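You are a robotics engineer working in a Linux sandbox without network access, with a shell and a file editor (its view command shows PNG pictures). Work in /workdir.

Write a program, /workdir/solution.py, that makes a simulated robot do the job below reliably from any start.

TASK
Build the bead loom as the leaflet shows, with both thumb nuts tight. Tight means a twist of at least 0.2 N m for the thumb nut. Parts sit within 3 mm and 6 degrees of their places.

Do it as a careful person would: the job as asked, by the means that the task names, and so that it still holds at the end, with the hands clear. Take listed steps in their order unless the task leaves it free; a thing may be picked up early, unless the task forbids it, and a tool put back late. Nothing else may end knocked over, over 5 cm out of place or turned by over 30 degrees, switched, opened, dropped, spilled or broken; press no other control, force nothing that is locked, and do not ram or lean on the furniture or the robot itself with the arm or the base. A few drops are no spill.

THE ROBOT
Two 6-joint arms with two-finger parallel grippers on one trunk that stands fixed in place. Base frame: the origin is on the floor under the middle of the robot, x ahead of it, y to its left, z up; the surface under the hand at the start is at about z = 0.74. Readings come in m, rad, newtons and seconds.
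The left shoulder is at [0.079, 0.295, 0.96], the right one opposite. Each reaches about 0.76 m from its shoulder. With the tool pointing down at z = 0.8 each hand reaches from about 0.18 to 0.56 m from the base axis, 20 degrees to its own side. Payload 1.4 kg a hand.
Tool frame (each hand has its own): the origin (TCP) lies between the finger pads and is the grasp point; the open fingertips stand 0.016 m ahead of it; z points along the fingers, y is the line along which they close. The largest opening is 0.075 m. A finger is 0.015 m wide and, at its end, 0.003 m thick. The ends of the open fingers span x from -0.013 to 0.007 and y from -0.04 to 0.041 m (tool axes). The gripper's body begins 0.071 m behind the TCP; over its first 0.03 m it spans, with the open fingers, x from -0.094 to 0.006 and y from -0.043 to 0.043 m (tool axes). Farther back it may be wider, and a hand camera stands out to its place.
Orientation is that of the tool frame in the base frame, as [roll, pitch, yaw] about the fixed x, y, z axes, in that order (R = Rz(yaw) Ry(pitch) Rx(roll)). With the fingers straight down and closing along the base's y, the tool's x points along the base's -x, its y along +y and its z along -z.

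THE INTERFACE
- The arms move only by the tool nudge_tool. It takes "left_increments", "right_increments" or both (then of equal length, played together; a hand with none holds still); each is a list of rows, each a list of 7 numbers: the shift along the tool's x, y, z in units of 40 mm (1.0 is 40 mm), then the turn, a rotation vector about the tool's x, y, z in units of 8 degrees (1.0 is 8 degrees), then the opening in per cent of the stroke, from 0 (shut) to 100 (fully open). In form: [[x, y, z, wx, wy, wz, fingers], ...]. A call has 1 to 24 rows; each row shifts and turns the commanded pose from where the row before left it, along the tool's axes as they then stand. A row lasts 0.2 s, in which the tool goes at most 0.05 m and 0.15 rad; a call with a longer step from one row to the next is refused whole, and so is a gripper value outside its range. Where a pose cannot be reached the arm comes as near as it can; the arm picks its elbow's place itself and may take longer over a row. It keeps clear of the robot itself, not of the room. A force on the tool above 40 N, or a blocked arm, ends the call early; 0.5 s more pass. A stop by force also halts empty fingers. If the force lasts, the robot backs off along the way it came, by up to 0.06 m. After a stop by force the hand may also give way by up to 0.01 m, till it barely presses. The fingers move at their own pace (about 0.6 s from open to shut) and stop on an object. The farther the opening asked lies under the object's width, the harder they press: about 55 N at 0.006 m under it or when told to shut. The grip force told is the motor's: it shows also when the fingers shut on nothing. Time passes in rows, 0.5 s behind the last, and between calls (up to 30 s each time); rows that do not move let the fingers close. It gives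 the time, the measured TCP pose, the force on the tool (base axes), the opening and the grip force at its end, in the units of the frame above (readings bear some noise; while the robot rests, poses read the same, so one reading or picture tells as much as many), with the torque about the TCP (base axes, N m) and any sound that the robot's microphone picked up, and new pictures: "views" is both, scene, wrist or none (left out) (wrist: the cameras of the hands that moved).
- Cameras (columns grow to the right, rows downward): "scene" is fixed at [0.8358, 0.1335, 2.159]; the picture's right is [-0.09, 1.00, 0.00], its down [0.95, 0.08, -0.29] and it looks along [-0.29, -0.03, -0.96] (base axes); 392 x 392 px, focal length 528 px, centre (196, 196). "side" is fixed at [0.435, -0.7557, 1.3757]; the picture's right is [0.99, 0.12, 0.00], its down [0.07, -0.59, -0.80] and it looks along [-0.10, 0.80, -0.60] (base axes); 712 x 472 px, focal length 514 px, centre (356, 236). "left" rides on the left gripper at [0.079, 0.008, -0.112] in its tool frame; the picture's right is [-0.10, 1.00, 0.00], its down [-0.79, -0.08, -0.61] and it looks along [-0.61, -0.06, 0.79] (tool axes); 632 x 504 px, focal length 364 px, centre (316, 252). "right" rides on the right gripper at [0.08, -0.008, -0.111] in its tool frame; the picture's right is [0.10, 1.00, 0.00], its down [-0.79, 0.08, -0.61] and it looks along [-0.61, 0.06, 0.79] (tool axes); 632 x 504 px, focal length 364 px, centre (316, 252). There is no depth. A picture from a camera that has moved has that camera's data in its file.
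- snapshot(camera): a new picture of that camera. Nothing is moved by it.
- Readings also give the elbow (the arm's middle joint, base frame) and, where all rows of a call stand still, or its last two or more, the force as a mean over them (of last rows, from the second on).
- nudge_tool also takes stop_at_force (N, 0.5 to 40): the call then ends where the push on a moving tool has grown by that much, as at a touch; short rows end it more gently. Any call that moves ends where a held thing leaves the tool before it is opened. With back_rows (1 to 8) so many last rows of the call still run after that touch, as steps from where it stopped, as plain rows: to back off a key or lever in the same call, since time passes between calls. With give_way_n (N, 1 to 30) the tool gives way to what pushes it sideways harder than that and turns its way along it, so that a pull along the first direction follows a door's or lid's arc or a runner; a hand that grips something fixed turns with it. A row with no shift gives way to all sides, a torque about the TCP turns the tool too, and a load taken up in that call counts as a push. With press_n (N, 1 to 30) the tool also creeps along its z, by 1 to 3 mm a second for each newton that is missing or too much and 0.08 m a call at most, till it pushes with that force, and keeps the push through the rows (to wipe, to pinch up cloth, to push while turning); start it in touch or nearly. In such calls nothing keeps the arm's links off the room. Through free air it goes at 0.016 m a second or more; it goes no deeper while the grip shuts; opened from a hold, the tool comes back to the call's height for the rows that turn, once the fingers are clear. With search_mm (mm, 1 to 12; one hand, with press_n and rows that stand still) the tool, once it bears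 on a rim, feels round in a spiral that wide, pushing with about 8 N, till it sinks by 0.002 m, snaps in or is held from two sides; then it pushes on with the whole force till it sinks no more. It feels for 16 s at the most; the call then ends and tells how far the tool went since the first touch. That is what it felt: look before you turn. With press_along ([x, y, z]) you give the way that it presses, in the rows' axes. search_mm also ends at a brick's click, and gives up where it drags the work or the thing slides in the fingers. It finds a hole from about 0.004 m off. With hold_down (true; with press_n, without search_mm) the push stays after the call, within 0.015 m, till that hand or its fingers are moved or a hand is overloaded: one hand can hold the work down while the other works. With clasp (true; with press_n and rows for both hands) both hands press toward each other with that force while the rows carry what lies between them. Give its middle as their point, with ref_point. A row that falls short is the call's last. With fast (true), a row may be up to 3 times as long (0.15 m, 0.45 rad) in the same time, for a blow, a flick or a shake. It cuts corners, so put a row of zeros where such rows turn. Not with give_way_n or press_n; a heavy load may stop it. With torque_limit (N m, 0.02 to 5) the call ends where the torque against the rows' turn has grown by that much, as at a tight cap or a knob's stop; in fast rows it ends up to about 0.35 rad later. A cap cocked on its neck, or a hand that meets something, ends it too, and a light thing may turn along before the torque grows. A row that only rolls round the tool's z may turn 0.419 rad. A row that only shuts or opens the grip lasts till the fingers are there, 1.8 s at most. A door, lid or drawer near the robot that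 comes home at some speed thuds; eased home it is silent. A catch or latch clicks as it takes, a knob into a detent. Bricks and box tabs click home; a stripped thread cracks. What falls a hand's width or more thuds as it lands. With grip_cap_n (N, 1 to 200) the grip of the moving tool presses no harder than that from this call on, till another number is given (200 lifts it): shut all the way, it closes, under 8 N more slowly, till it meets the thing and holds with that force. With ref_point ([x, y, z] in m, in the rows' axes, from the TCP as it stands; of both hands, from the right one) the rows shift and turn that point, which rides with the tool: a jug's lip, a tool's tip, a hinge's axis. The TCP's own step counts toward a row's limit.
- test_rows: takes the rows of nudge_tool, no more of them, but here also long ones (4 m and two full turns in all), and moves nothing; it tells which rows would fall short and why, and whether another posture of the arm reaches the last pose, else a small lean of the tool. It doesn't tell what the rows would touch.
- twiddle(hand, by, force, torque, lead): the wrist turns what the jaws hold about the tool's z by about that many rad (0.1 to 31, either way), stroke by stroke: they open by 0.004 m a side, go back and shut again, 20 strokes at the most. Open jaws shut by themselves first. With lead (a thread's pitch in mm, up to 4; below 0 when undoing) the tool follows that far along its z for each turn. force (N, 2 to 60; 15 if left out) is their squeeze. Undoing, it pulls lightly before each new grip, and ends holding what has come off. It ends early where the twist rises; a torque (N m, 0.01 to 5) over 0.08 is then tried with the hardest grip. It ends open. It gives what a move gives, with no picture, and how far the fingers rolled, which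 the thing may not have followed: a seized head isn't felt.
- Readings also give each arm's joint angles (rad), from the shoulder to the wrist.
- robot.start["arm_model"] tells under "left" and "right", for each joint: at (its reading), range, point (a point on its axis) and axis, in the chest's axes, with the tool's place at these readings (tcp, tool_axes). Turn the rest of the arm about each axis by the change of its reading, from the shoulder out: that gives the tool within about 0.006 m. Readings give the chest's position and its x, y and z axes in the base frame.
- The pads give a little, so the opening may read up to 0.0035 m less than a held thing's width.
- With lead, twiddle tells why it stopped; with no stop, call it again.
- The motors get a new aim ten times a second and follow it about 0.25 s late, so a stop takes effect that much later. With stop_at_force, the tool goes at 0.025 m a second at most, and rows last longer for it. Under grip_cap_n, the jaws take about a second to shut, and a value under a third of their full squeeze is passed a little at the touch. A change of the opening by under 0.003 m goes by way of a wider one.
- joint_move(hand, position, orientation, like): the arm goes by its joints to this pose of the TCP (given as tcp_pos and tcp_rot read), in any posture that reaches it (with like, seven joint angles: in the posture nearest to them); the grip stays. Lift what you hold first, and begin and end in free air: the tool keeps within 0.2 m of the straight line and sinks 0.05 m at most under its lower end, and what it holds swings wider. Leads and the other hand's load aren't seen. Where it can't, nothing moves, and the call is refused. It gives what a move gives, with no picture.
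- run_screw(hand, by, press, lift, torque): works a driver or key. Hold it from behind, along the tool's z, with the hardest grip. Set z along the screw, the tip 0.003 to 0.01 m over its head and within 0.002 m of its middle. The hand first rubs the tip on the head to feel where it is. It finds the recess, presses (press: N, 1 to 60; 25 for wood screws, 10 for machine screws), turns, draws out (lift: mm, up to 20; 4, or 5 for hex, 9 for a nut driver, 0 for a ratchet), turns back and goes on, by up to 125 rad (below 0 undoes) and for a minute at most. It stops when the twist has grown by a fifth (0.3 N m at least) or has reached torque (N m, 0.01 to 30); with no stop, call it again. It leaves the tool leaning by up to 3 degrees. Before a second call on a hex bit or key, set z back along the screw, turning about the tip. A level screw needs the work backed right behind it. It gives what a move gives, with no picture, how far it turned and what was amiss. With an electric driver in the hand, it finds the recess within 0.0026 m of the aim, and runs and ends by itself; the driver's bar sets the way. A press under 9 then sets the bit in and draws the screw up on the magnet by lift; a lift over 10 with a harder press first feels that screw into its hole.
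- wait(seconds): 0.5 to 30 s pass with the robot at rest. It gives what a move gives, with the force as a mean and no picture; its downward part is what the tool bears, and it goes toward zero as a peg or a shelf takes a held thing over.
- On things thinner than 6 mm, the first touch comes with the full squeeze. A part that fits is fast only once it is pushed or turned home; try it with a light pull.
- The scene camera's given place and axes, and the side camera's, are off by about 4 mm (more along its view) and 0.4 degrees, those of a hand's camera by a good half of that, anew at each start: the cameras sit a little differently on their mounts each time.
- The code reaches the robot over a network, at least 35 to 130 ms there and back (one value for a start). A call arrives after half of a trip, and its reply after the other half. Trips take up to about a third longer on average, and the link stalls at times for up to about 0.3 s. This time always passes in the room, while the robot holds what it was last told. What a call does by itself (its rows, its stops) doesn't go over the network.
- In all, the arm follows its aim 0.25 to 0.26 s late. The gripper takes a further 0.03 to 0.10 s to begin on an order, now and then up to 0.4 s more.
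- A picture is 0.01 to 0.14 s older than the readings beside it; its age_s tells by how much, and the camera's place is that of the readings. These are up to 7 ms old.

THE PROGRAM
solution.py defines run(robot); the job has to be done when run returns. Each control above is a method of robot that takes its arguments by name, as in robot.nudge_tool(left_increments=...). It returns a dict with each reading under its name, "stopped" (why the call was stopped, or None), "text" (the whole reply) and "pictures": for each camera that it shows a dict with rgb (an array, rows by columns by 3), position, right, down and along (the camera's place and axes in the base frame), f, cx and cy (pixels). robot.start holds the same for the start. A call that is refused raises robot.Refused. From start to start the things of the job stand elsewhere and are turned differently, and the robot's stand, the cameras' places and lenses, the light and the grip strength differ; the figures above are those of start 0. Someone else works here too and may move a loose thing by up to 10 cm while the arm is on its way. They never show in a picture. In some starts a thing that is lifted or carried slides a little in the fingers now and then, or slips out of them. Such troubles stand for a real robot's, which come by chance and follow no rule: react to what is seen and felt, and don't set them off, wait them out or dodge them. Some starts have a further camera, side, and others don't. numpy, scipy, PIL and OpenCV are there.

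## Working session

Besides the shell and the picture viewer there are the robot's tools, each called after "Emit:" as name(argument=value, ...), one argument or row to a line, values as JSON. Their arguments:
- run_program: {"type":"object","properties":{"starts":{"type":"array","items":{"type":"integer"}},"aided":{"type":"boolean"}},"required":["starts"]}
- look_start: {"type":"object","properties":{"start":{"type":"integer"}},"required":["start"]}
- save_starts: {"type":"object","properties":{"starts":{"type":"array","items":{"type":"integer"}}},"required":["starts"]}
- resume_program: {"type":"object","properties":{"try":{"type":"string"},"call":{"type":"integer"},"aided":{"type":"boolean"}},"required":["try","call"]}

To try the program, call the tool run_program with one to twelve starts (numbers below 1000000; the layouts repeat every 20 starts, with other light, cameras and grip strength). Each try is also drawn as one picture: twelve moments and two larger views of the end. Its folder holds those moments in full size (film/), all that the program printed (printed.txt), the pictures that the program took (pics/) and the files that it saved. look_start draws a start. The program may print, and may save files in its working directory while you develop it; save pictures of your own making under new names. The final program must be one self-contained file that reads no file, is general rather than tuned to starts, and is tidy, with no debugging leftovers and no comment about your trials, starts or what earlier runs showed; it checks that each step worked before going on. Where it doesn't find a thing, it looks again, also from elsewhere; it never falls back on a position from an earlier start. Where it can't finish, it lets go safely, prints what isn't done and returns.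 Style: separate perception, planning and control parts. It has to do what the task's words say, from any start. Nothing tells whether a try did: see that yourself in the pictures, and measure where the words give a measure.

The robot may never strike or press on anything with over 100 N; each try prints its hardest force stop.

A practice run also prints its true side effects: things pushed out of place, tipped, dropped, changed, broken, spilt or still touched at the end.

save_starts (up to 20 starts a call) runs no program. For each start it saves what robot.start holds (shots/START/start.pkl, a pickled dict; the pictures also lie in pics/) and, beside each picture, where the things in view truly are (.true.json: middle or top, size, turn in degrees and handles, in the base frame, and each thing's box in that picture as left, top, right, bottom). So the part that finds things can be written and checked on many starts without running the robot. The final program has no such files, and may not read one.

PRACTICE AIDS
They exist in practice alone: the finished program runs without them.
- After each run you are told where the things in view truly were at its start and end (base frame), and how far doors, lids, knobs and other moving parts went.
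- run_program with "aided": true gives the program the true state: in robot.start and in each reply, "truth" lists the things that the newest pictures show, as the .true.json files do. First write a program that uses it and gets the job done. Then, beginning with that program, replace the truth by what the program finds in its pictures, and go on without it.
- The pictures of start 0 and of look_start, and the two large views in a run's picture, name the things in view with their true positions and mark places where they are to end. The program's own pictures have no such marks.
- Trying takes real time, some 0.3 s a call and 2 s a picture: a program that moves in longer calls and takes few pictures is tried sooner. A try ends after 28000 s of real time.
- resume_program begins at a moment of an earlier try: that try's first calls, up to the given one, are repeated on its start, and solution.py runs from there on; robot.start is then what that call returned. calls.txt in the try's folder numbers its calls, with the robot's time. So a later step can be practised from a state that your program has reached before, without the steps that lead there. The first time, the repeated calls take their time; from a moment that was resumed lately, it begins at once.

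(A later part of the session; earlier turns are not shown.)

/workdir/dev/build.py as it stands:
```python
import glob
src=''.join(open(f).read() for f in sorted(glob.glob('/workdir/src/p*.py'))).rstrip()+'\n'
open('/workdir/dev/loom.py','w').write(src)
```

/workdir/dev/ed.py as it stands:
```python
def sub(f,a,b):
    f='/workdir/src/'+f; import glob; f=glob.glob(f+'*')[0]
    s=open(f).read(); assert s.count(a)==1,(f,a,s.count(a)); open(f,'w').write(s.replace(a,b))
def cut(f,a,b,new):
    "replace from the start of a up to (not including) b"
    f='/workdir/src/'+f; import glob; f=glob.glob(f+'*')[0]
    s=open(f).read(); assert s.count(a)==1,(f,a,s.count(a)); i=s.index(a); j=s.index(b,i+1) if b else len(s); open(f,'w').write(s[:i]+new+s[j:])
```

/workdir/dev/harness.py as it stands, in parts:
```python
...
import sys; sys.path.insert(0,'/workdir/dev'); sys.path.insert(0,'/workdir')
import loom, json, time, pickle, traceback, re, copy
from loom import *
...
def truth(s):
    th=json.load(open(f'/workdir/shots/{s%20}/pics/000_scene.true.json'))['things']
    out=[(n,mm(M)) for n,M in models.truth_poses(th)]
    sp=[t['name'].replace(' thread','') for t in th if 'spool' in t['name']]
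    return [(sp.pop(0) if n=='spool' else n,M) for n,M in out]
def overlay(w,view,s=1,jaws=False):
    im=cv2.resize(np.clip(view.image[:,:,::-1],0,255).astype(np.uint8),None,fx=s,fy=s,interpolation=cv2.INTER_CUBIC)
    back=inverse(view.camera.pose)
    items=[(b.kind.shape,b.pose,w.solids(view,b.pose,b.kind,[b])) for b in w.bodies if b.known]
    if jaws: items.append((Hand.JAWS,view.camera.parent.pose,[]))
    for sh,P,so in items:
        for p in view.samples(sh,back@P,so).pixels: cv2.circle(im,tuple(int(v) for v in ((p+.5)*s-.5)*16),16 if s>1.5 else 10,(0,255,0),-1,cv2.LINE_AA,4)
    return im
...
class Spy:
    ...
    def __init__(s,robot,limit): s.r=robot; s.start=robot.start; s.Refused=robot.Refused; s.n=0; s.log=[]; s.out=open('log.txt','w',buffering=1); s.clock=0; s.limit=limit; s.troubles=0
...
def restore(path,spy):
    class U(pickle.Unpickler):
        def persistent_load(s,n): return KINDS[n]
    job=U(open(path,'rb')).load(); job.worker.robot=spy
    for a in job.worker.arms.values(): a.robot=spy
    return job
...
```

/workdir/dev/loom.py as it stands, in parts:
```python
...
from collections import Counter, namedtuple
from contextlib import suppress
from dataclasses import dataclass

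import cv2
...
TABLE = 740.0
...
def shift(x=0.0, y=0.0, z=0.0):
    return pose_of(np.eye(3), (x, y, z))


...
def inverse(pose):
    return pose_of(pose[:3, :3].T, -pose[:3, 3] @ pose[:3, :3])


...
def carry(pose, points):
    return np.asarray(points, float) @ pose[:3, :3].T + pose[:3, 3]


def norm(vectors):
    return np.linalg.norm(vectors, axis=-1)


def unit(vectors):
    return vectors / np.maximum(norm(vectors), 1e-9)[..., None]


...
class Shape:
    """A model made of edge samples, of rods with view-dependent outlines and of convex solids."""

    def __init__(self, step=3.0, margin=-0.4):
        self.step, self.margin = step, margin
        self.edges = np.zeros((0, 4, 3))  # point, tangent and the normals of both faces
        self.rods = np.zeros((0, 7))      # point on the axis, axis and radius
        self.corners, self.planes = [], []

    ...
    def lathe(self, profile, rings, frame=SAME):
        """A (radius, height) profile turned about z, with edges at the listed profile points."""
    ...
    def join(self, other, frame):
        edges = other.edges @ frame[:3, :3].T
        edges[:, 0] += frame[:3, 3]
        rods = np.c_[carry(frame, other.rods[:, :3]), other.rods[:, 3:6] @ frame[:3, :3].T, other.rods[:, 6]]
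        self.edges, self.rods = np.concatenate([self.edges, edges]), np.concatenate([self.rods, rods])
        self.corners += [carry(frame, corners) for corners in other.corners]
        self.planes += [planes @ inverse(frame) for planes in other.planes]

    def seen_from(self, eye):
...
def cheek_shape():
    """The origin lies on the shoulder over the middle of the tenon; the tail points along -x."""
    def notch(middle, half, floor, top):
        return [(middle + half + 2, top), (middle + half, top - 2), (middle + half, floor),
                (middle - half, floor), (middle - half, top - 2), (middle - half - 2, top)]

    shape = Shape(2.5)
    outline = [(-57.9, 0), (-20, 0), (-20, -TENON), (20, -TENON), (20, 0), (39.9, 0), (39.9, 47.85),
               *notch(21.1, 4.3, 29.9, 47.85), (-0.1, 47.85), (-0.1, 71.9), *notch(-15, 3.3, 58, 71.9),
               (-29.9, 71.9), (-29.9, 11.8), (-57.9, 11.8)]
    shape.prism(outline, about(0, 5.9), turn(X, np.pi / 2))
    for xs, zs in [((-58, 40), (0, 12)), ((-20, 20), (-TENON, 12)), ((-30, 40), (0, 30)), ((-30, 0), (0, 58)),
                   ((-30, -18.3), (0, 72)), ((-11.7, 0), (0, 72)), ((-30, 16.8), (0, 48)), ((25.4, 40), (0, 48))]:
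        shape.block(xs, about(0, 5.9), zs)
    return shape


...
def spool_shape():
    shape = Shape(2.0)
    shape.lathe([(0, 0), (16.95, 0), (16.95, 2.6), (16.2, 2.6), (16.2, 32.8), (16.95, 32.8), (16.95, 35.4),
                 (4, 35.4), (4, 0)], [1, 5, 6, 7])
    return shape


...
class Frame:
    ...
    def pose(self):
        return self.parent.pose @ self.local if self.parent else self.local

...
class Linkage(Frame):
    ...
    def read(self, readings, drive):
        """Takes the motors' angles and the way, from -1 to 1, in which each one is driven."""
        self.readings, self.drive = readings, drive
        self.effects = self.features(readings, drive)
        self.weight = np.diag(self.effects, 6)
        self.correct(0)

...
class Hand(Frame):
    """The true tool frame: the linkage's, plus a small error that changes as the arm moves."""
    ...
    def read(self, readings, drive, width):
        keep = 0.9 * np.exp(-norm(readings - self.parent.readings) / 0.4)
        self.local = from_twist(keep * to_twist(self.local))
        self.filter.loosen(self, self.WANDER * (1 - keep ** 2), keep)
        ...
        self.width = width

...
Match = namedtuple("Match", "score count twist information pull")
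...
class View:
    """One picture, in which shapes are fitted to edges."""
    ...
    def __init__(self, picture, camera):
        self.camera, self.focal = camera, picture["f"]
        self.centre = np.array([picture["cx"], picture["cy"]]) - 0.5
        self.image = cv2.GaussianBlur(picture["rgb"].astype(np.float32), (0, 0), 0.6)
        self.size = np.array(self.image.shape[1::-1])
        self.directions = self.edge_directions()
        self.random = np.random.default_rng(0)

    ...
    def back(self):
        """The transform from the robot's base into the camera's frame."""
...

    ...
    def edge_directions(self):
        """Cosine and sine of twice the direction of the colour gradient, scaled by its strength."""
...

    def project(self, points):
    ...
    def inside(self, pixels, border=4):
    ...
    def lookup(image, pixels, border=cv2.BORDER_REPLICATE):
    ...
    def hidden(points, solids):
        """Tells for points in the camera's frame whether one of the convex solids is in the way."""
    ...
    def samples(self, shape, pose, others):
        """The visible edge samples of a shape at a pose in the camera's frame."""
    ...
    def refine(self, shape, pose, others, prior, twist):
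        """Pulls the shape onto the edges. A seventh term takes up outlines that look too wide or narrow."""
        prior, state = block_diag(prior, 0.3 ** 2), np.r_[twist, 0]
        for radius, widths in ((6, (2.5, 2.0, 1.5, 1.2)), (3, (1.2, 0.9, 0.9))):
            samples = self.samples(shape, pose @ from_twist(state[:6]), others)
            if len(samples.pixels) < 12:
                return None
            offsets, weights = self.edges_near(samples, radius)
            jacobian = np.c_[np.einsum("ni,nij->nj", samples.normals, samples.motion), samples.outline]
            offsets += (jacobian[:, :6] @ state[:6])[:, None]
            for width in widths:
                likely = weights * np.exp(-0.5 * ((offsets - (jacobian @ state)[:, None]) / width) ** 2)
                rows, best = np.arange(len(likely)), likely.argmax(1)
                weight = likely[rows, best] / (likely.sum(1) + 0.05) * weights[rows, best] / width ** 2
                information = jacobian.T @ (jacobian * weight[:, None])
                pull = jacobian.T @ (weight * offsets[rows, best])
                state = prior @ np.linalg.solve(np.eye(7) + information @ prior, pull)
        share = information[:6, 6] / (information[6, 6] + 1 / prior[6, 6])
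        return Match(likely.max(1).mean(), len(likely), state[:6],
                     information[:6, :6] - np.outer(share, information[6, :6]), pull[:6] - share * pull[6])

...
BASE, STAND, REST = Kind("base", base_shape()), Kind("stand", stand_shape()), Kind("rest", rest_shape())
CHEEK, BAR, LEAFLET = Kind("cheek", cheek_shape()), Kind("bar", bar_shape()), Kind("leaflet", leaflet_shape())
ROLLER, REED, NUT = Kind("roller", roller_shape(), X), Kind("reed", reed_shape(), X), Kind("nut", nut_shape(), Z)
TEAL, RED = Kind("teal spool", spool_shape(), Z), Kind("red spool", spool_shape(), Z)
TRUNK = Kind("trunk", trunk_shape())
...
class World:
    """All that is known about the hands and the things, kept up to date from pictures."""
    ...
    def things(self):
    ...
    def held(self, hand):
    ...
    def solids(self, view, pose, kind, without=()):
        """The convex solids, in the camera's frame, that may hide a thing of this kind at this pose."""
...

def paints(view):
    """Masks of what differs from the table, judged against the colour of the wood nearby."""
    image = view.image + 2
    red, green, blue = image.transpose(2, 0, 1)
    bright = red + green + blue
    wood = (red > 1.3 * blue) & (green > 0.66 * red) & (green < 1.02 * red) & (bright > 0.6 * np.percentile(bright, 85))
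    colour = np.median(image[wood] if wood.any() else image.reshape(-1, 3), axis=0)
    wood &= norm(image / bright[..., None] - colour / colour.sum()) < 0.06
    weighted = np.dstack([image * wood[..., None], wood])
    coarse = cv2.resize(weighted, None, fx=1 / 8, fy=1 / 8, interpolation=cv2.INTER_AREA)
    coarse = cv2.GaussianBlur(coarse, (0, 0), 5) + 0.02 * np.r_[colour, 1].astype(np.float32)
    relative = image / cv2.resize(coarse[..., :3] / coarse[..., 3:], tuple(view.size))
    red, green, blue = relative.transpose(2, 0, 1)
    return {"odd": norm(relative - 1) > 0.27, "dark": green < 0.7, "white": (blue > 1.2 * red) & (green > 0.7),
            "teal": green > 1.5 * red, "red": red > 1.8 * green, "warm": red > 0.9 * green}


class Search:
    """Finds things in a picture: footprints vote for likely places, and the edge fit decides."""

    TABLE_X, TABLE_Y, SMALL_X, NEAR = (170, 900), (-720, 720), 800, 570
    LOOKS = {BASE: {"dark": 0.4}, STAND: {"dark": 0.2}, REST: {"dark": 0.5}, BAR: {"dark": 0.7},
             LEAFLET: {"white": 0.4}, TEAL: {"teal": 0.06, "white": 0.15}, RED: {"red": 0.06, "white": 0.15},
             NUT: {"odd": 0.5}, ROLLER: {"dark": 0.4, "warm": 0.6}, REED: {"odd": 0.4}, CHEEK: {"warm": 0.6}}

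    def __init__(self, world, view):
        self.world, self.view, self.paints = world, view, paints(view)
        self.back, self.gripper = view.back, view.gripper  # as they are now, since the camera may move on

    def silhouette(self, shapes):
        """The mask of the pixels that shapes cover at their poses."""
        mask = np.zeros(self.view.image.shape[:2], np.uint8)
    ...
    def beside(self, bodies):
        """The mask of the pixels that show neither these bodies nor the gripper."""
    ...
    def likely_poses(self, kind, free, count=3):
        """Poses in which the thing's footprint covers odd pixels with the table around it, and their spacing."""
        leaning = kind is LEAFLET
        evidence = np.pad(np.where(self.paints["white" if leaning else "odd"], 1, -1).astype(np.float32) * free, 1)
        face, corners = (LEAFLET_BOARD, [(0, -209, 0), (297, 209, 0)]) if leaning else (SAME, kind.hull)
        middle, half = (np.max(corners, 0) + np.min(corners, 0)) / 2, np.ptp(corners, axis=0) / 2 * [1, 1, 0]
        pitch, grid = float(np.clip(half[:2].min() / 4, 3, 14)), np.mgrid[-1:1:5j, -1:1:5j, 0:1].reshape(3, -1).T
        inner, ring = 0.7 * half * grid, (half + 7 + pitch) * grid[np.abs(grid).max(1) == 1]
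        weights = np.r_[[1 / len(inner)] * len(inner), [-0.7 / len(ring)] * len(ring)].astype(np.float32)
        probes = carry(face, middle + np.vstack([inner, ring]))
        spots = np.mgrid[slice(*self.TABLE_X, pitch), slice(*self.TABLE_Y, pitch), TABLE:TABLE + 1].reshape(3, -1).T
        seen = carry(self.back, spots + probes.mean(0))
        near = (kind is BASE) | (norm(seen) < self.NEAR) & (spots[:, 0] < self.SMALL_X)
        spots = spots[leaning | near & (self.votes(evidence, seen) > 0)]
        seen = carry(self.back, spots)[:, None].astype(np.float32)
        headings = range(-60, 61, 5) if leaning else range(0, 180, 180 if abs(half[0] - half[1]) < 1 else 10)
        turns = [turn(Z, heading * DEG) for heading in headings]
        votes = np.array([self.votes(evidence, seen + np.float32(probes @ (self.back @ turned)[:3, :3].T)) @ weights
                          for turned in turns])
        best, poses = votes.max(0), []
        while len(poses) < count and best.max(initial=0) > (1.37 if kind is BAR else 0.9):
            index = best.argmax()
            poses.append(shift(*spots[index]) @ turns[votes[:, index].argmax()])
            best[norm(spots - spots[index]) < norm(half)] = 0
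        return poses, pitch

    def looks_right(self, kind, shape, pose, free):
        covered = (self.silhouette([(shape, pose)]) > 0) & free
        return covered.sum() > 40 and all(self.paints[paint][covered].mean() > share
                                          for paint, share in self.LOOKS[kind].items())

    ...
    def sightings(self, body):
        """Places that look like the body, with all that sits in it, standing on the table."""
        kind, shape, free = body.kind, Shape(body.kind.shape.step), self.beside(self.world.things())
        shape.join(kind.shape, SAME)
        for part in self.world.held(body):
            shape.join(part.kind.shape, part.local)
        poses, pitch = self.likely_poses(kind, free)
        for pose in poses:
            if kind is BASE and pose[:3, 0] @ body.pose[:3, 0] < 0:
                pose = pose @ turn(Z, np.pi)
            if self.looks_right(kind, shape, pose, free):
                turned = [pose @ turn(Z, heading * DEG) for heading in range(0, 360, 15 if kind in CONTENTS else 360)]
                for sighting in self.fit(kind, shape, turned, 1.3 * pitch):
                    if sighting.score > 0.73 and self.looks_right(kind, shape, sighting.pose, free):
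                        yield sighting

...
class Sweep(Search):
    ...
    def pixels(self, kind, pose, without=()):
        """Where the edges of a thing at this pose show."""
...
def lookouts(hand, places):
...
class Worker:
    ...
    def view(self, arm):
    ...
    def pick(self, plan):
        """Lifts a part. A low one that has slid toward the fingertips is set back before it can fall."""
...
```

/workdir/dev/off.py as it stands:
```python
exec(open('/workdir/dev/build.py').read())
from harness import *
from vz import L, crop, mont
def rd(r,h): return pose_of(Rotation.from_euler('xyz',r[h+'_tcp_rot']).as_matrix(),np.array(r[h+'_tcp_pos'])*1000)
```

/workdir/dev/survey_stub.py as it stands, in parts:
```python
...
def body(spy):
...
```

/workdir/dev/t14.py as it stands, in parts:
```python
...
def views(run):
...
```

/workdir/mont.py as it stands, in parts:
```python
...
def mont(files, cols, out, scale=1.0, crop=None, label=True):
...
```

View /workdir/view/m.png

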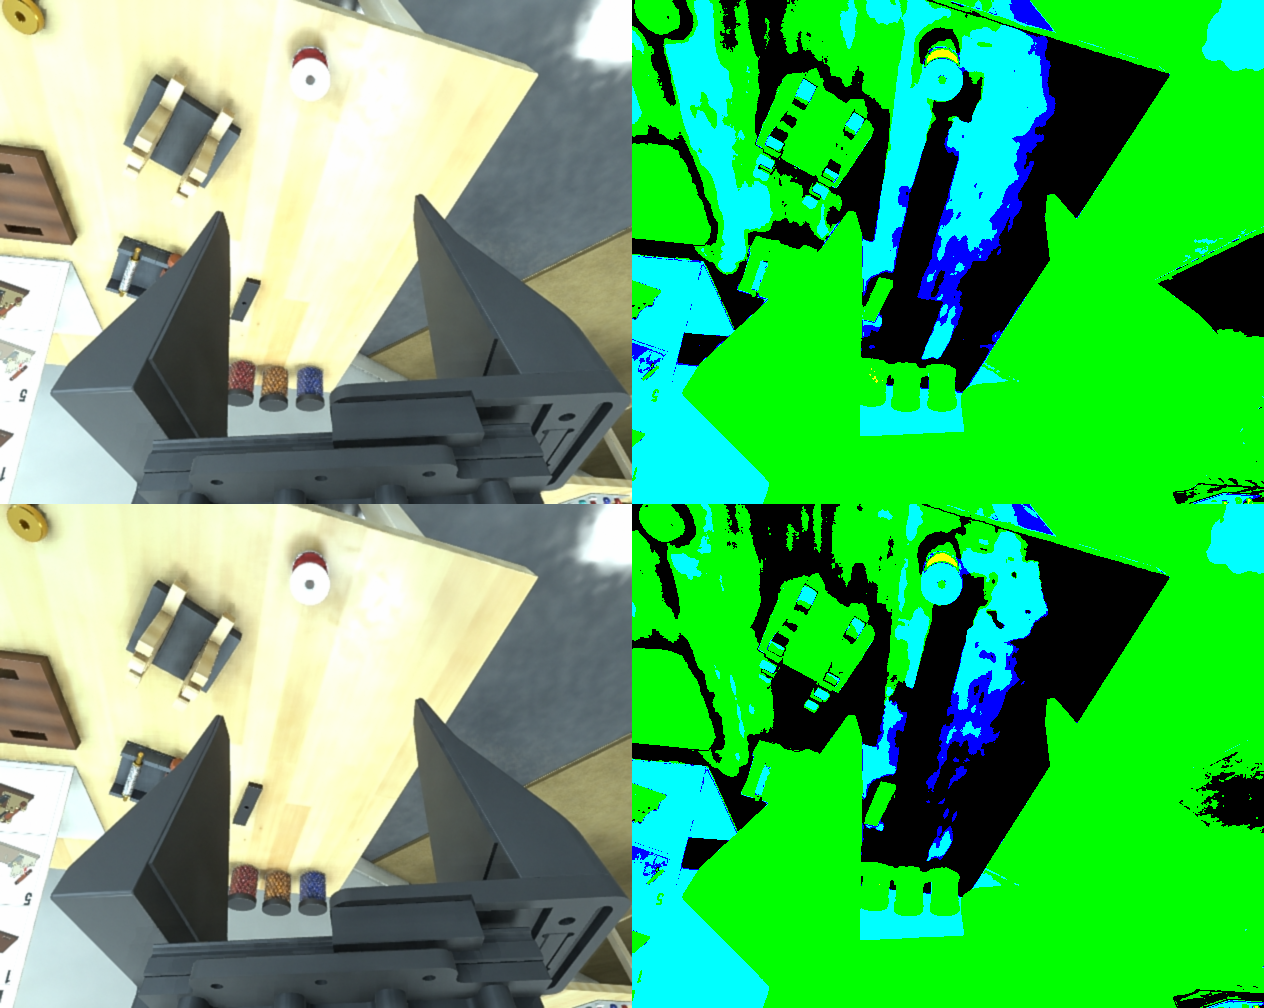

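```bash
cd /workdir/dev && cat > t66.py <<'E'
from off import *
import glob
res=[]
for d in sorted(glob.glob('/workdir/runs/0[1-3]*')+glob.glob('/workdir/shots/*')):
    for h in SIDES:
        fs=sorted(glob.glob(f'{d}/pics/*_{h}.png'))[:1]
        for f in fs:
            im=cv2.imread(f).astype(float); top=im[:330]
            res.append((np.percentile(top[...,0],80),np.percentile(top[...,2],80),np.percentile(top[...,1],80),f))
res.sort(); a=np.array([r[:3] for r in res]); print(len(a),np.percentile(a,[0,2,10,50,90,98,100],axis=0))
seen=set(); pick=[]
for r in res[::-1][:8]+sorted(res,key=lambda r:r[1])[:4]+sorted(res,key=lambda r:r[0]/r[1])[:2]+sorted(res,key=lambda r:-r[0]/r[1])[:2]:
    im=cv2.resize(cv2.imread(r[3]),None,fx=.6,fy=.6,interpolation=cv2.INTER_AREA); cv2.putText(im,r[3][14:].replace('pics/000_',''),(4,14),0,.45,(255,0,255)); pick.append(im)
mont(pick,4,'/workdir/view/m.png')
# coverage of the lookouts
w=World()
xs=np.arange(240,781,30); ys=np.arange(-600,601,30)
def cover(places):
    cnt=np.zeros((len(xs),len(ys)),int)
    for hand in w.hands.values():
        for T in lookouts(hand,places):
            C=T@hand.camera.local; back=inverse(C)
            sol=[pl@inverse(back@T@shift(y=s*37.5)) for s in(1,-1) for pl in Hand.FINGERS[s].planes]+[pl@inverse(back@T) for pl in Hand.PALM.planes]
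            ok=np.ones(cnt.size,bool)
            for off in [(20,0,0),(-20,0,0),(0,20,0),(0,-20,0),(0,0,35)]:
                P=carry(back,np.array([(x,y,740) for x in xs for y in ys])+off); px=P[:,:2]/P[:,2:]*364+[316,252]
                ok&=(P[:,2]>0)&(px>8).all(1)&(px<[624,496]).all(1)&(norm(P)<480)&~View.hidden(P,sol)
            cnt+=ok.reshape(cnt.shape)
    return cnt
for pl in (LOOKOUTS,LOOKOUTS+MORE_LOOKOUTS):
    for x,row in zip(xs,cover(pl)): print(x,''.join(str(min(c,9)) for c in row))
    print()
allp=np.array([M[:2,3] for s in range(20) for n,M in truth(s) if n in('nut','bar','teal spool','red spool')]); print(allp.min(0),allp.max(0))
E
python t66.py
```

```text
312 [[ 92.  165.  138. ]
 [102.4 177.4 150. ]
 [112.  193.  161.1]
 [133.  222.  190. ]
 [156.9 253.  220.8]
 [198.4 255.  254.8]
 [252.  255.  255. ]]
240 11000000111111012332223321011111100000011
270 11111101111110023333233332001111110111111
300 11111112221112123333233332121112221111111
330 11111122222233223333433332233222222111111
360 11111222223333123346664332133332222211111
390 01111222223333123456665432133332222211110
420 01112222223442233366866333224432222221110
450 00112222322322212377677321222322322221100
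480 00011121111111113445654431111111112111000
510 11122222210111222445454422211101222222111
540 11112221111122112333433321122111112221111
570 11111111112222112222222221122221111111111
600 01111111222211122221212222111222211111110
630 00001111211111121111011112111111211110000
660 00000000000000000000000000000000000000000
690 00000000000000000000000000000000000000000
720 00000000000000000000000000000000000000000
750 00000000000000000000000000000000000000000
780 00000000000000000000000000000000000000000

240 22100000111112123565456532121111100000122
270 22221101111221145677477654112211110112222
300 22222112232223246777677764232223221122222
330 22222223333344357776867775344333332222222
360 22222443334444267789998776244443334422222
390 12233444334444356799999765344443344433221
420 12234444334554446899999864445543344443221
450 21234444523433445899899854433432544443212
480 11133343212222357899999875322221234333111
510 22235444210222246999899964222201244453222
540 22223331112233347987878974333221113332222
570 22333333323334445766666754443332333333322
600 12333333443334455554645555443334433333321
630 11123333432334454333233345443323433332111
660 01111222222222322221012222322222222211110
690 00001111111111111000000011111111111110000
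720 00000000000000000000000000000000000000000
750 00000000000000000000000000000000000000000
780 00000000000000000000000000000000000000000

[ 235. -561.] [714. 589.]
```

View /workdir/view/m.png

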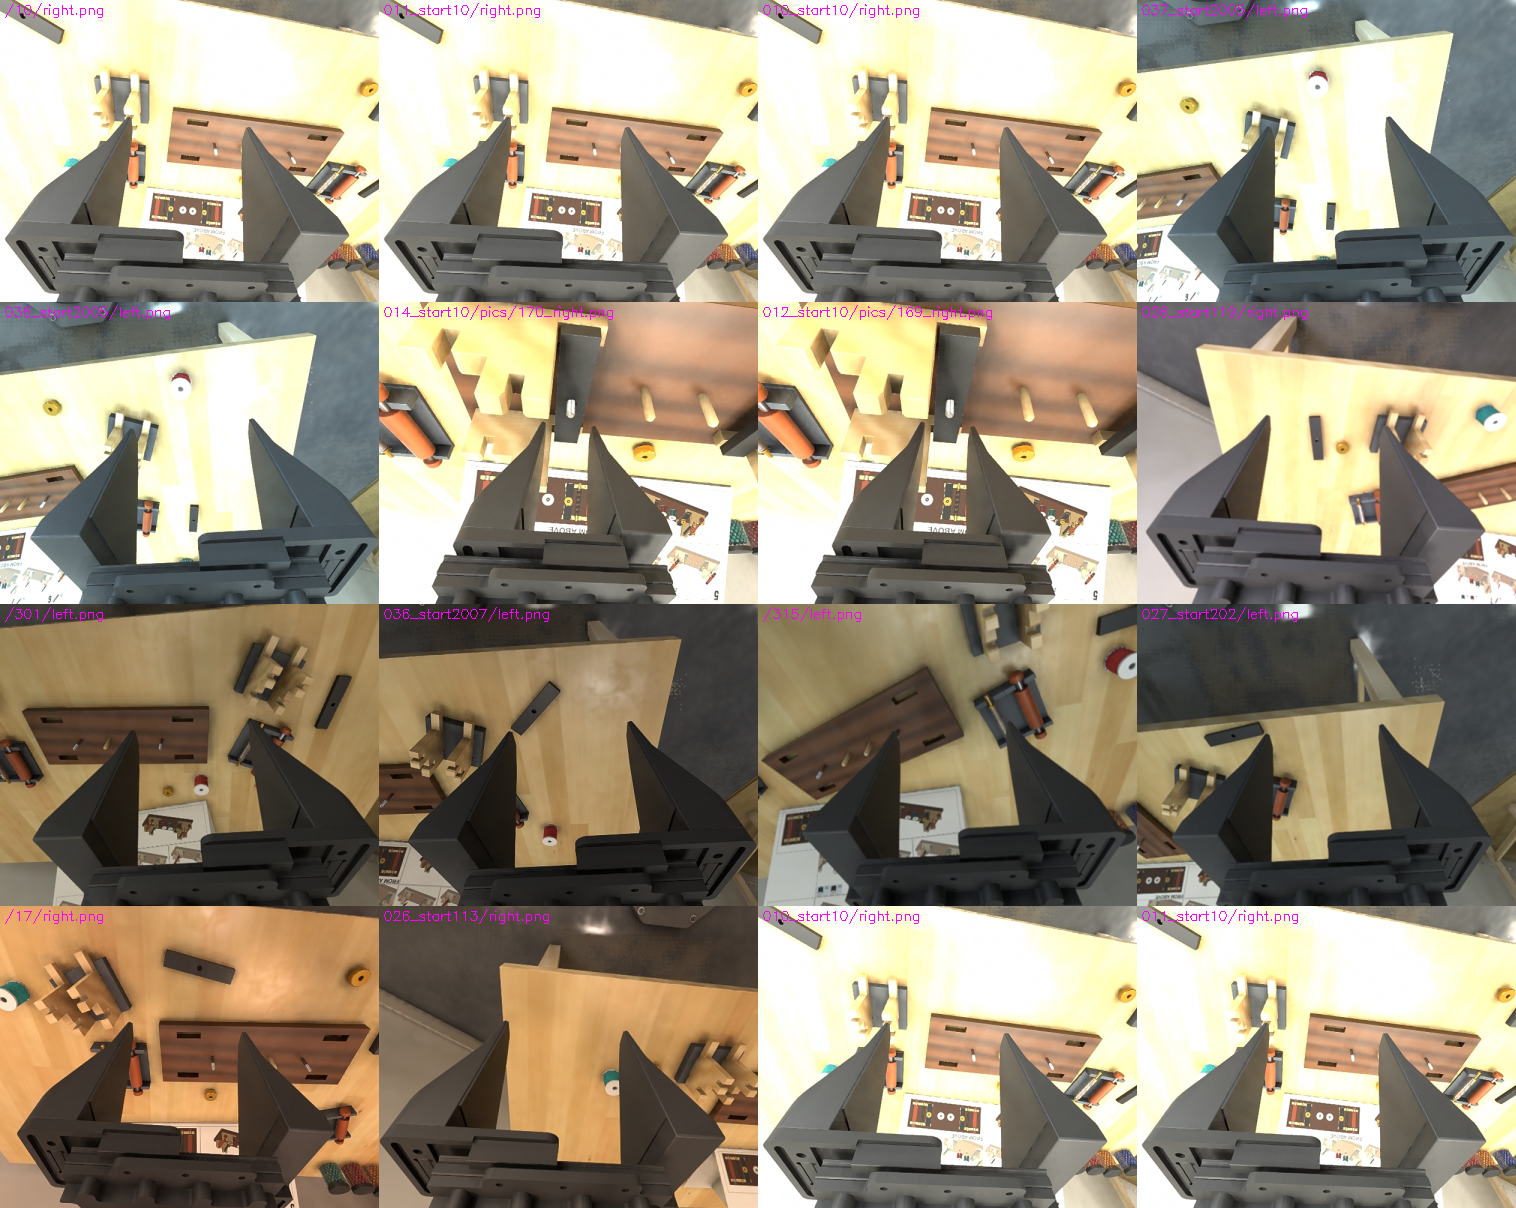

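```bash
cd /workdir/dev && cat > t67.py <<'E'
from t14 import *
# usage: gains(comma) step offset : detection rate of each stock kind in the survey views
gains=[float(g) for g in sys.argv[1].split(',')]
runs=sorted(r.split('/')[-1] for p in('026','030','032') for r in glob.glob(f'/workdir/runs/{p}_*'))[int(sys.argv[3])::int(sys.argv[2])]
res=collections.defaultdict(list); miss=[]; false=[]
for run in runs:
    ck=sorted(glob.glob(f'/workdir/runs/{run}/ck_*'))[0]; w=restore(ck,None).world
    for i,((n,h,q,d,H,C,bs,wd),p) in zip(range(14),views(run)):
        hand=w.hands[h]; hand.read(q,d,wd); hand.local=inverse(hand.parent.pose)@H; hand.camera.local=inverse(H)@C
        rgb=p['rgb']; level=np.percentile(rgb[:330,:,0],80)
        for g in gains:
            p['rgb']=rgb if g==0 else np.clip(rgb*(g/level),0,255).astype(np.uint8)
            v=View(p,hand.camera); s=Search(w,v)
            for b in w.bodies:
                if not b.known or b.parent or b.kind is LEAFLET: continue
                P=v.back@b.pose; pts=carry(P,b.kind.hull)
                if norm(P[:3,3])>(500 if b.kind is not BASE else 700) or not v.inside(v.project(pts)).all(): continue
                if v.hidden(pts,w.solids(v,b.pose,b.kind,[b]+w.held(b))).mean()>0.15: continue
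                b.found=False; S=list(s.sightings(b)); b.found=True
                best=max(S,key=lambda x:x.score,default=None)
                ok=best is not None and norm(best.pose[:3,3]-b.pose[:3,3])<15
                res[g,b.kind.name[-5:]].append(ok)
                if not ok: miss.append((g,run[4:],n,b.kind.name))
                false+=[(g,run[4:],n,b.kind.name,x.pose[:2,3],round(x.score,2)) for x in S if norm(x.pose[:3,3]-b.pose[:3,3])>15]
for g in gains: print(g,' '.join('%s %d/%d'%(k[1],sum(x),len(x)) for k,x in sorted(res.items()) if k[0]==g))
print('false',false[:12]); pickle.dump(miss,open(f'/tmp/miss{sys.argv[3]}.pkl','wb'))
E
(time python t67.py 0,150,310,380 5 0 > /tmp/a0.txt 2>&1) 2>&1 | grep real & python t67.py 0,150,310,380 5 1 > /tmp/a1.txt 2>&1; wait; cat /tmp/a0.txt /tmp/a1.txt
```

```text
real	3m43.742s
0.0 bar 20/20 base 11/11 nut 32/32 rest 15/17 spool 21/21 stand 24/25
150.0 bar 20/20 base 11/11 nut 31/32 rest 11/17 spool 21/21 stand 21/25
310.0 bar 20/20 base 11/11 nut 28/32 rest 16/17 spool 16/21 stand 24/25
380.0 bar 9/20 base 4/11 nut 12/32 rest 14/17 spool 7/21 stand 12/25
false []
0.0 bar 20/20 base 12/12 nut 34/34 rest 15/16 spool 26/26 stand 20/20
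150.0 bar 20/20 base 12/12 nut 33/34 rest 11/16 spool 26/26 stand 19/20
310.0 bar 20/20 base 12/12 nut 31/34 rest 15/16 spool 22/26 stand 20/20
380.0 bar 11/20 base 7/12 nut 13/34 rest 11/16 spool 3/26 stand 11/20
false []
```

```bash
cd /workdir/dev && cp -r ../src ../src_v1 && cat > e68.py <<'E'
from ed import *
cut('p5','def paints(view):','class Search:','''def paints(view):
    """Masks of what differs from the table, judged against the colour of the wood nearby, which may glare."""
    image = view.image + 2
    red, green, blue = image.transpose(2, 0, 1)
    bright, glaring = red + green + blue, (red > 250) & (green > 235)
    wood = glaring | (red > 1.3 * blue) & (green > 0.66 * red) & (green < 1.02 * red)
    wood &= bright > 0.6 * np.percentile(bright, 85)
    colour = np.median(image[wood] if wood.any() else image.reshape(-1, 3), axis=0)
    wood &= norm(image / bright[..., None] - colour / colour.sum()) < 0.06
    weighted = np.dstack([image * wood[..., None], wood])
    coarse = cv2.resize(weighted, None, fx=1 / 8, fy=1 / 8, interpolation=cv2.INTER_AREA)
    coarse = cv2.GaussianBlur(coarse, (0, 0), 5) + 0.02 * np.r_[colour, 1].astype(np.float32)
    relative = image / cv2.resize(coarse[..., :3] / coarse[..., 3:], tuple(view.size))
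    red, green, blue = relative.transpose(2, 0, 1)
    white = (blue > 1.2 * red) & (green > 0.7)
    return {"odd": norm(relative - 1) > 0.27, "dim": norm(np.minimum(relative - 1, 0)) > 0.27, "dark": green < 0.7,
            "white": white, "pale": white | (bright > 740), "warm": red > 0.9 * green,
            "teal": green > 1.5 * red, "red": red > 1.8 * green}


''')
sub('p5','''             LEAFLET: {"white": 0.4}, TEAL: {"teal": 0.06, "white": 0.15}, RED: {"red": 0.06, "white": 0.15},
             NUT: {"odd": 0.5},''','''             LEAFLET: {"white": 0.4}, TEAL: {"teal": 0.06, "pale": 0.15}, RED: {"red": 0.06, "pale": 0.15},
             NUT: {"dim": 0.5},''')
sub('p5','self.paints["white" if leaning else "odd"]','self.paints["white" if leaning else "dim"]')
sub('p5','''    def looks_right(self''','''    def coloured_poses(self, kind, free):
        """Poses in which a spool's thread makes one of the largest blobs of its colour, and their uncertainty."""
        thread = self.paints["teal" if kind is TEAL else "red"] & free
        _, _, stats, centres = cv2.connectedComponentsWithStats(thread.astype(np.uint8))
        areas, camera, poses = stats[:, cv2.CC_STAT_AREA], inverse(self.back), []
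        for index in 1 + np.argsort(-areas[1:])[:8]:
            ray = camera[:3, :3] @ np.r_[centres[index] - self.view.centre, self.view.focal]
            way = ray * (TABLE + kind.middle[2] - camera[2, 3]) / min(ray[2], -1)
            spot = camera[:2, 3] + way[:2] + 0.8 * kind.half[0] * unit(way[:2])
            if areas[index] > 15 and norm(way) < self.NEAR and spot[0] < self.SMALL_X:
                poses.append(shift(*spot, TABLE))
        return poses, 5.0

    def looks_right(self''')
sub('p5','poses, pitch = self.likely_poses(kind, free)','poses, pitch = (self.coloured_poses if kind in (TEAL, RED) else self.likely_poses)(kind, free)')
E
python e68.py; python build.py; python t67.py 0,150,310,380 5 0 > /tmp/a0.txt 2>&1 & sleep 3; python t67.py 0,150,310,380 5 1 > /tmp/a1.txt 2>&1; wait; cat /tmp/a0.txt /tmp/a1.txt
```

```text
0.0 bar 20/20 base 11/11 nut 28/32 rest 15/17 spool 21/21 stand 24/25
150.0 bar 20/20 base 11/11 nut 27/32 rest 11/17 spool 21/21 stand 21/25
310.0 bar 20/20 base 11/11 nut 28/32 rest 16/17 spool 15/21 stand 24/25
380.0 bar 20/20 base 11/11 nut 28/32 rest 16/17 spool 10/21 stand 24/25
false [(380.0, 'start115', 14, 'nut', array([ 289.5, -152.2]), np.float64(0.74))]
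0.0 bar 20/20 base 12/12 nut 29/34 rest 15/16 spool 26/26 stand 20/20
150.0 bar 20/20 base 12/12 nut 29/34 rest 10/16 spool 26/26 stand 19/20
310.0 bar 20/20 base 12/12 nut 29/34 rest 15/16 spool 22/26 stand 20/20
380.0 bar 20/20 base 12/12 nut 29/34 rest 15/16 spool 4/26 stand 20/20
false []
```

```bash
cd /workdir/dev && cat > t69.py <<'E'
from t14 import *
miss=[m for k in(0,1) for m in pickle.load(open(f'/tmp/miss{k}.pkl','rb')) if m[0]==float(sys.argv[1]) and sys.argv[2] in m[3]][:int(sys.argv[3])]
ims=[]
for g,st,nn,kn in miss:
    run=[r.split('/')[-1] for p in('026','030','032') for r in glob.glob(f'/workdir/runs/{p}_{st}')][0]
    ck=sorted(glob.glob(f'/workdir/runs/{run}/ck_*'))[0]; w=restore(ck,None).world
    for (n,h,q,d,H,C,bs,wd),p in views(run):
        if n==nn: break
    hand=w.hands[h]; hand.read(q,d,wd); hand.local=inverse(hand.parent.pose)@H; hand.camera.local=inverse(H)@C
    rgb=p['rgb']; level=np.percentile(rgb[:330,:,0],80); p['rgb']=rgb if g==0 else np.clip(rgb*(g/level),0,255).astype(np.uint8)
    v=View(p,hand.camera); s=Search(w,v)
    for b in w.bodies:
        if b.kind.name!=kn or not b.known: continue
        px=v.project(carry(v.back@b.pose,b.kind.middle))
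        if not v.inside(px,10) or norm((v.back@b.pose)[:3,3])>500: continue
        b.found=False; free=s.beside(w.things())
        if not list(s.sightings(b)):
            shape=Shape(b.kind.shape.step); shape.join(b.kind.shape,SAME)
            for part in w.held(b): shape.join(part.kind.shape,part.local)
            poses,pitch=(s.coloured_poses if b.kind in(TEAL,RED) else s.likely_poses)(b.kind,free); cov=(s.silhouette([(shape,b.pose)])>0)&free
            print(st,n,kn,'cand',[round(norm(x[:2,3]-b.pose[:2,3])) for x in poses],{k:float(round(s.paints[k][cov].mean(),2)) for k in s.LOOKS[b.kind]},[float(round(x.score,2)) for x in s.fit(b.kind,shape,[b.pose],5)])
            c=lambda a: cv2.resize(cv2.getRectSubPix(a,(90,90),tuple(map(float,px))),None,fx=2,fy=2)
            ims+=[c(np.uint8(np.clip(v.image[:,:,::-1],0,255))),c(np.uint8(np.dstack([s.paints['pale'],s.paints['dim'],s.paints['odd']])*255))]
        b.found=True
mont(ims,8,'/workdir/view/m.png')
E
python t69.py 0 nut 9; cp ../view/m.png ../view/m1.png; python t69.py 150 rest 8;  python t69.py 310 spool 6; python t69.py 380 spool 12
```

```text
start110 5 nut cand [495, 118, 477] {'dim': 0.32} [0.8]
start125 5 nut cand [105, 506, 119] {'dim': 0.25} [0.78]
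start130 5 nut cand [497, 120, 478] {'dim': 0.3} [0.89]
start135 10 nut cand [10, 118] {'dim': 0.36} [0.78]
start111 13 nut cand [12, 75, 65] {'dim': 0.36} [0.78]
start116 20 nut cand [13, 239, 51] {'dim': 0.43} [0.82]
start126 13 nut cand [344, 65] {'dim': 0.32} [0.83]
start126 15 nut cand [154, 11, 220] {'dim': 0.3} [0.81]
start131 13 nut cand [9, 82, 65] {'dim': 0.4} [0.81]
start110 8 rest cand [13, 423] {'dark': 0.91} [0.73]
start125 7 rest cand [10] {'dark': 0.94} [0.72]
start125 14 rest cand [2, 453, 375] {'dark': 0.91} [0.71]
start125 19 rest cand [18, 370] {'dark': 0.95} [0.69]
start135 6 rest cand [13] {'dark': 0.89} [0.69]
start135 11 rest cand [9, 311] {'dark': 0.93} [0.68]
start116 10 rest cand [30, 380] {'dark': 0.94} [0.72]
start116 11 rest cand [8, 283] {'dark': 0.95} [0.68]
start110 4 red spool cand [1] {'red': 0.34, 'pale': 0.49} [0.72]
start120 8 red spool cand [1] {'red': 0.32, 'pale': 0.49} [0.72]
start125 16 teal spool cand [2] {'teal': 0.41, 'pale': 0.62} [0.65]
start125 17 teal spool cand [2] {'teal': 0.36, 'pale': 0.75} [0.65]
start135 10 red spool cand [1] {'red': 0.29, 'pale': 0.52} [0.72]
start110 4 red spool cand [1] {'red': 0.34, 'pale': 0.48} [0.64]
start110 11 red spool cand [0] {'red': 0.29, 'pale': 0.52} [0.72]
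start110 17 teal spool cand [1] {'teal': 0.36, 'pale': 0.92} [0.66]
start120 8 red spool cand [1] {'red': 0.32, 'pale': 0.48} [0.55]
start120 14 teal spool cand [1] {'teal': 0.24, 'pale': 0.74} [0.69]
start120 19 teal spool cand [1] {'teal': 0.29, 'pale': 0.75} [0.63]
start120 20 teal spool cand [1] {'teal': 0.28, 'pale': 0.67} [0.64]
start125 10 red spool cand [7] {'red': 0.09, 'pale': 0.66} [0.62]
start125 16 teal spool cand [2] {'teal': 0.41, 'pale': 0.78} [0.47]
start125 17 teal spool cand [2] {'teal': 0.36, 'pale': 0.91} [0.51]
start135 10 red spool cand [1] {'red': 0.3, 'pale': 0.51} [0.58]
start111 5 red spool cand [3] {'red': 0.23, 'pale': 0.53} [0.59]
```

View /workdir/view/m1.png

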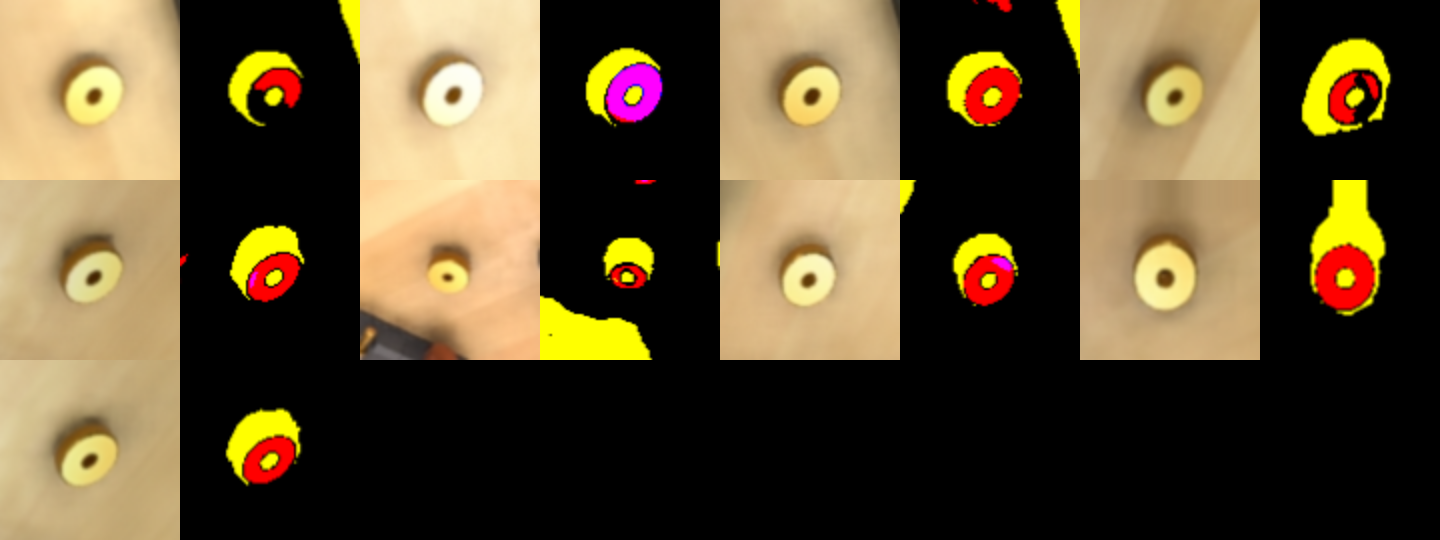

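```bash
cd /workdir/dev && cat > e70.py <<'E'
from ed import *
sub('p5','''    return {"odd": norm(relative - 1) > 0.27, "dim": norm(np.minimum(relative - 1, 0)) > 0.27, "dark": green < 0.7,
            "white": white, "pale": white | (bright > 740), "warm": red > 0.9 * green,
            "teal": green > 1.5 * red, "red": red > 1.8 * green}
''','''    return {"odd": norm(relative - 1) > 0.27, "dark": green < 0.7, "white": white, "pale": white | (bright > 740),
            "teal": green > 1.5 * red, "red": red > 1.8 * green, "warm": red > 0.9 * green}
''')
sub('p5','NUT: {"dim": 0.5}','NUT: {"odd": 0.5}')
sub('p5','"white" if leaning else "dim"','"white" if leaning else "odd"')
sub('p1','''    def __init__(self, step=3.0, margin=-0.4):
        self.step, self.margin = step, margin
''','''    def __init__(self, step=3.0, margin=-0.4, pale=False):
        self.step, self.margin = step, margin
        self.pale = pale                  # the edges of a pale thing may be lost in glare
''')
sub('p1','''    shape = Shape(2.0)
    shape.lathe([(0, 0), (16.95''','''    shape = Shape(2.0, pale=True)
    shape.lathe([(0, 0), (16.95''')
sub('p1','''    shape = Shape(2.5)
    outline = [(-57.9''','''    shape = Shape(2.5, pale=True)
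    outline = [(-57.9''')
sub('p3','''        self.directions = self.edge_directions()
''','''        self.glare = cv2.erode(np.float32(self.image.min(2) > 235), np.ones((3, 3)))
        self.directions = self.edge_directions()
''')
sub('p3','''        return Match(likely.max(1).mean(), len(likely), state[:6],
''','''        fits = likely.max(1)
        excused = 0.8 * shape.pale * self.lookup(self.glare, samples.pixels[None])[0] * (1 - fits)
        return Match(fits.sum() / (1 - excused).sum(), len(fits), state[:6],
''')
cut('p5','        kind, shape, free = body.kind, Shape(body','        poses, pitch = (self','''        kind, shape, free = body.kind, copy(body.kind.shape), self.beside(self.world.things())
        for part in self.world.held(body):
            shape.join(part.kind.shape, part.local)
''')
sub('p1','''        self.corners += [carry(frame, corners) for corners in other.corners]
        self.planes += [planes @ inverse(frame) for planes in other.planes]
''','''        self.corners = self.corners + [carry(frame, corners) for corners in other.corners]
        self.planes = self.planes + [planes @ inverse(frame) for planes in other.planes]
''')
sub('p0','from contextlib import suppress\n','from contextlib import suppress\nfrom copy import copy\n')
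sub('p5','if sighting.score > 0.73 and','if sighting.score > (0.66 if kind is REST else 0.73) and')
E
python e70.py; sed -i 's/traceback, re, copy$/traceback, re/' harness.py; grep -n "copy\.\(copy\|deep\)" *.py | head -3; python build.py; python t67.py 0,150,310,380 5 0 > /tmp/a0.txt 2>&1 & sleep 3; python t67.py 0,150,310,380 5 1 > /tmp/a1.txt 2>&1; wait; cat /tmp/a0.txt /tmp/a1.txt
```

```text
ba.py:88:    D=copy.deepcopy(D0); S={n:build(n,d) for n,d in D.items()}
0.0 bar 20/20 base 11/11 nut 32/32 rest 17/17 spool 21/21 stand 24/25
150.0 bar 20/20 base 11/11 nut 31/32 rest 17/17 spool 21/21 stand 21/25
310.0 bar 20/20 base 11/11 nut 28/32 rest 17/17 spool 17/21 stand 24/25
380.0 bar 20/20 base 11/11 nut 28/32 rest 17/17 spool 11/21 stand 24/25
false []
0.0 bar 20/20 base 12/12 nut 34/34 rest 16/16 spool 26/26 stand 20/20
150.0 bar 20/20 base 12/12 nut 33/34 rest 16/16 spool 26/26 stand 19/20
310.0 bar 20/20 base 12/12 nut 31/34 rest 16/16 spool 22/26 stand 20/20
380.0 bar 20/20 base 12/12 nut 29/34 rest 16/16 spool 13/26 stand 20/20
false []
```

```bash
cd /workdir/dev && sed -i "s/s.paints\['dim'\]/s.paints['dark']/" t69.py && python - <<'E'
s=open('t69.py').read()
s=s.replace("shape=Shape(b.kind.shape.step); shape.join(b.kind.shape,SAME)","shape=copy(b.kind.shape)")
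s=s.replace("ims+=[c(np.uint8(np.clip(v.image[:,:,::-1],0,255))),","ims+=[c(np.uint8(np.clip(v.image[:,:,::-1],0,255))),c(overlay(w2(w,b),v)),")
s=s.replace("ims=[]\n","ims=[]\ndef w2(w,b): b.found=True; return w\n")
s=s.replace("mont(ims,8","mont(ims,9")
open('t69.py','w').write(s)
E
python t69.py 380 spool 12
```

```text
start110 4 red spool cand [1] {'red': 0.34, 'pale': 0.48} [0.65]
start110 11 red spool cand [0] {'red': 0.29, 'pale': 0.52} [0.73]
start110 17 teal spool cand [1] {'teal': 0.36, 'pale': 0.92} [0.71]
start120 8 red spool cand [1] {'red': 0.32, 'pale': 0.48} [0.69]
start120 19 teal spool cand [1] {'teal': 0.29, 'pale': 0.75} [0.68]
start120 20 teal spool cand [1] {'teal': 0.28, 'pale': 0.67} [0.7]
start125 10 red spool cand [7] {'red': 0.09, 'pale': 0.66} [0.72]
start125 16 teal spool cand [2] {'teal': 0.41, 'pale': 0.78} [0.62]
start125 17 teal spool cand [2] {'teal': 0.36, 'pale': 0.91} [0.61]
start135 10 red spool cand [1] {'red': 0.3, 'pale': 0.51} [0.62]
start111 5 red spool cand [3] {'red': 0.23, 'pale': 0.53} [0.72]
start111 13 teal spool cand [0] {'teal': 0.36, 'pale': 0.84} [0.65]
```

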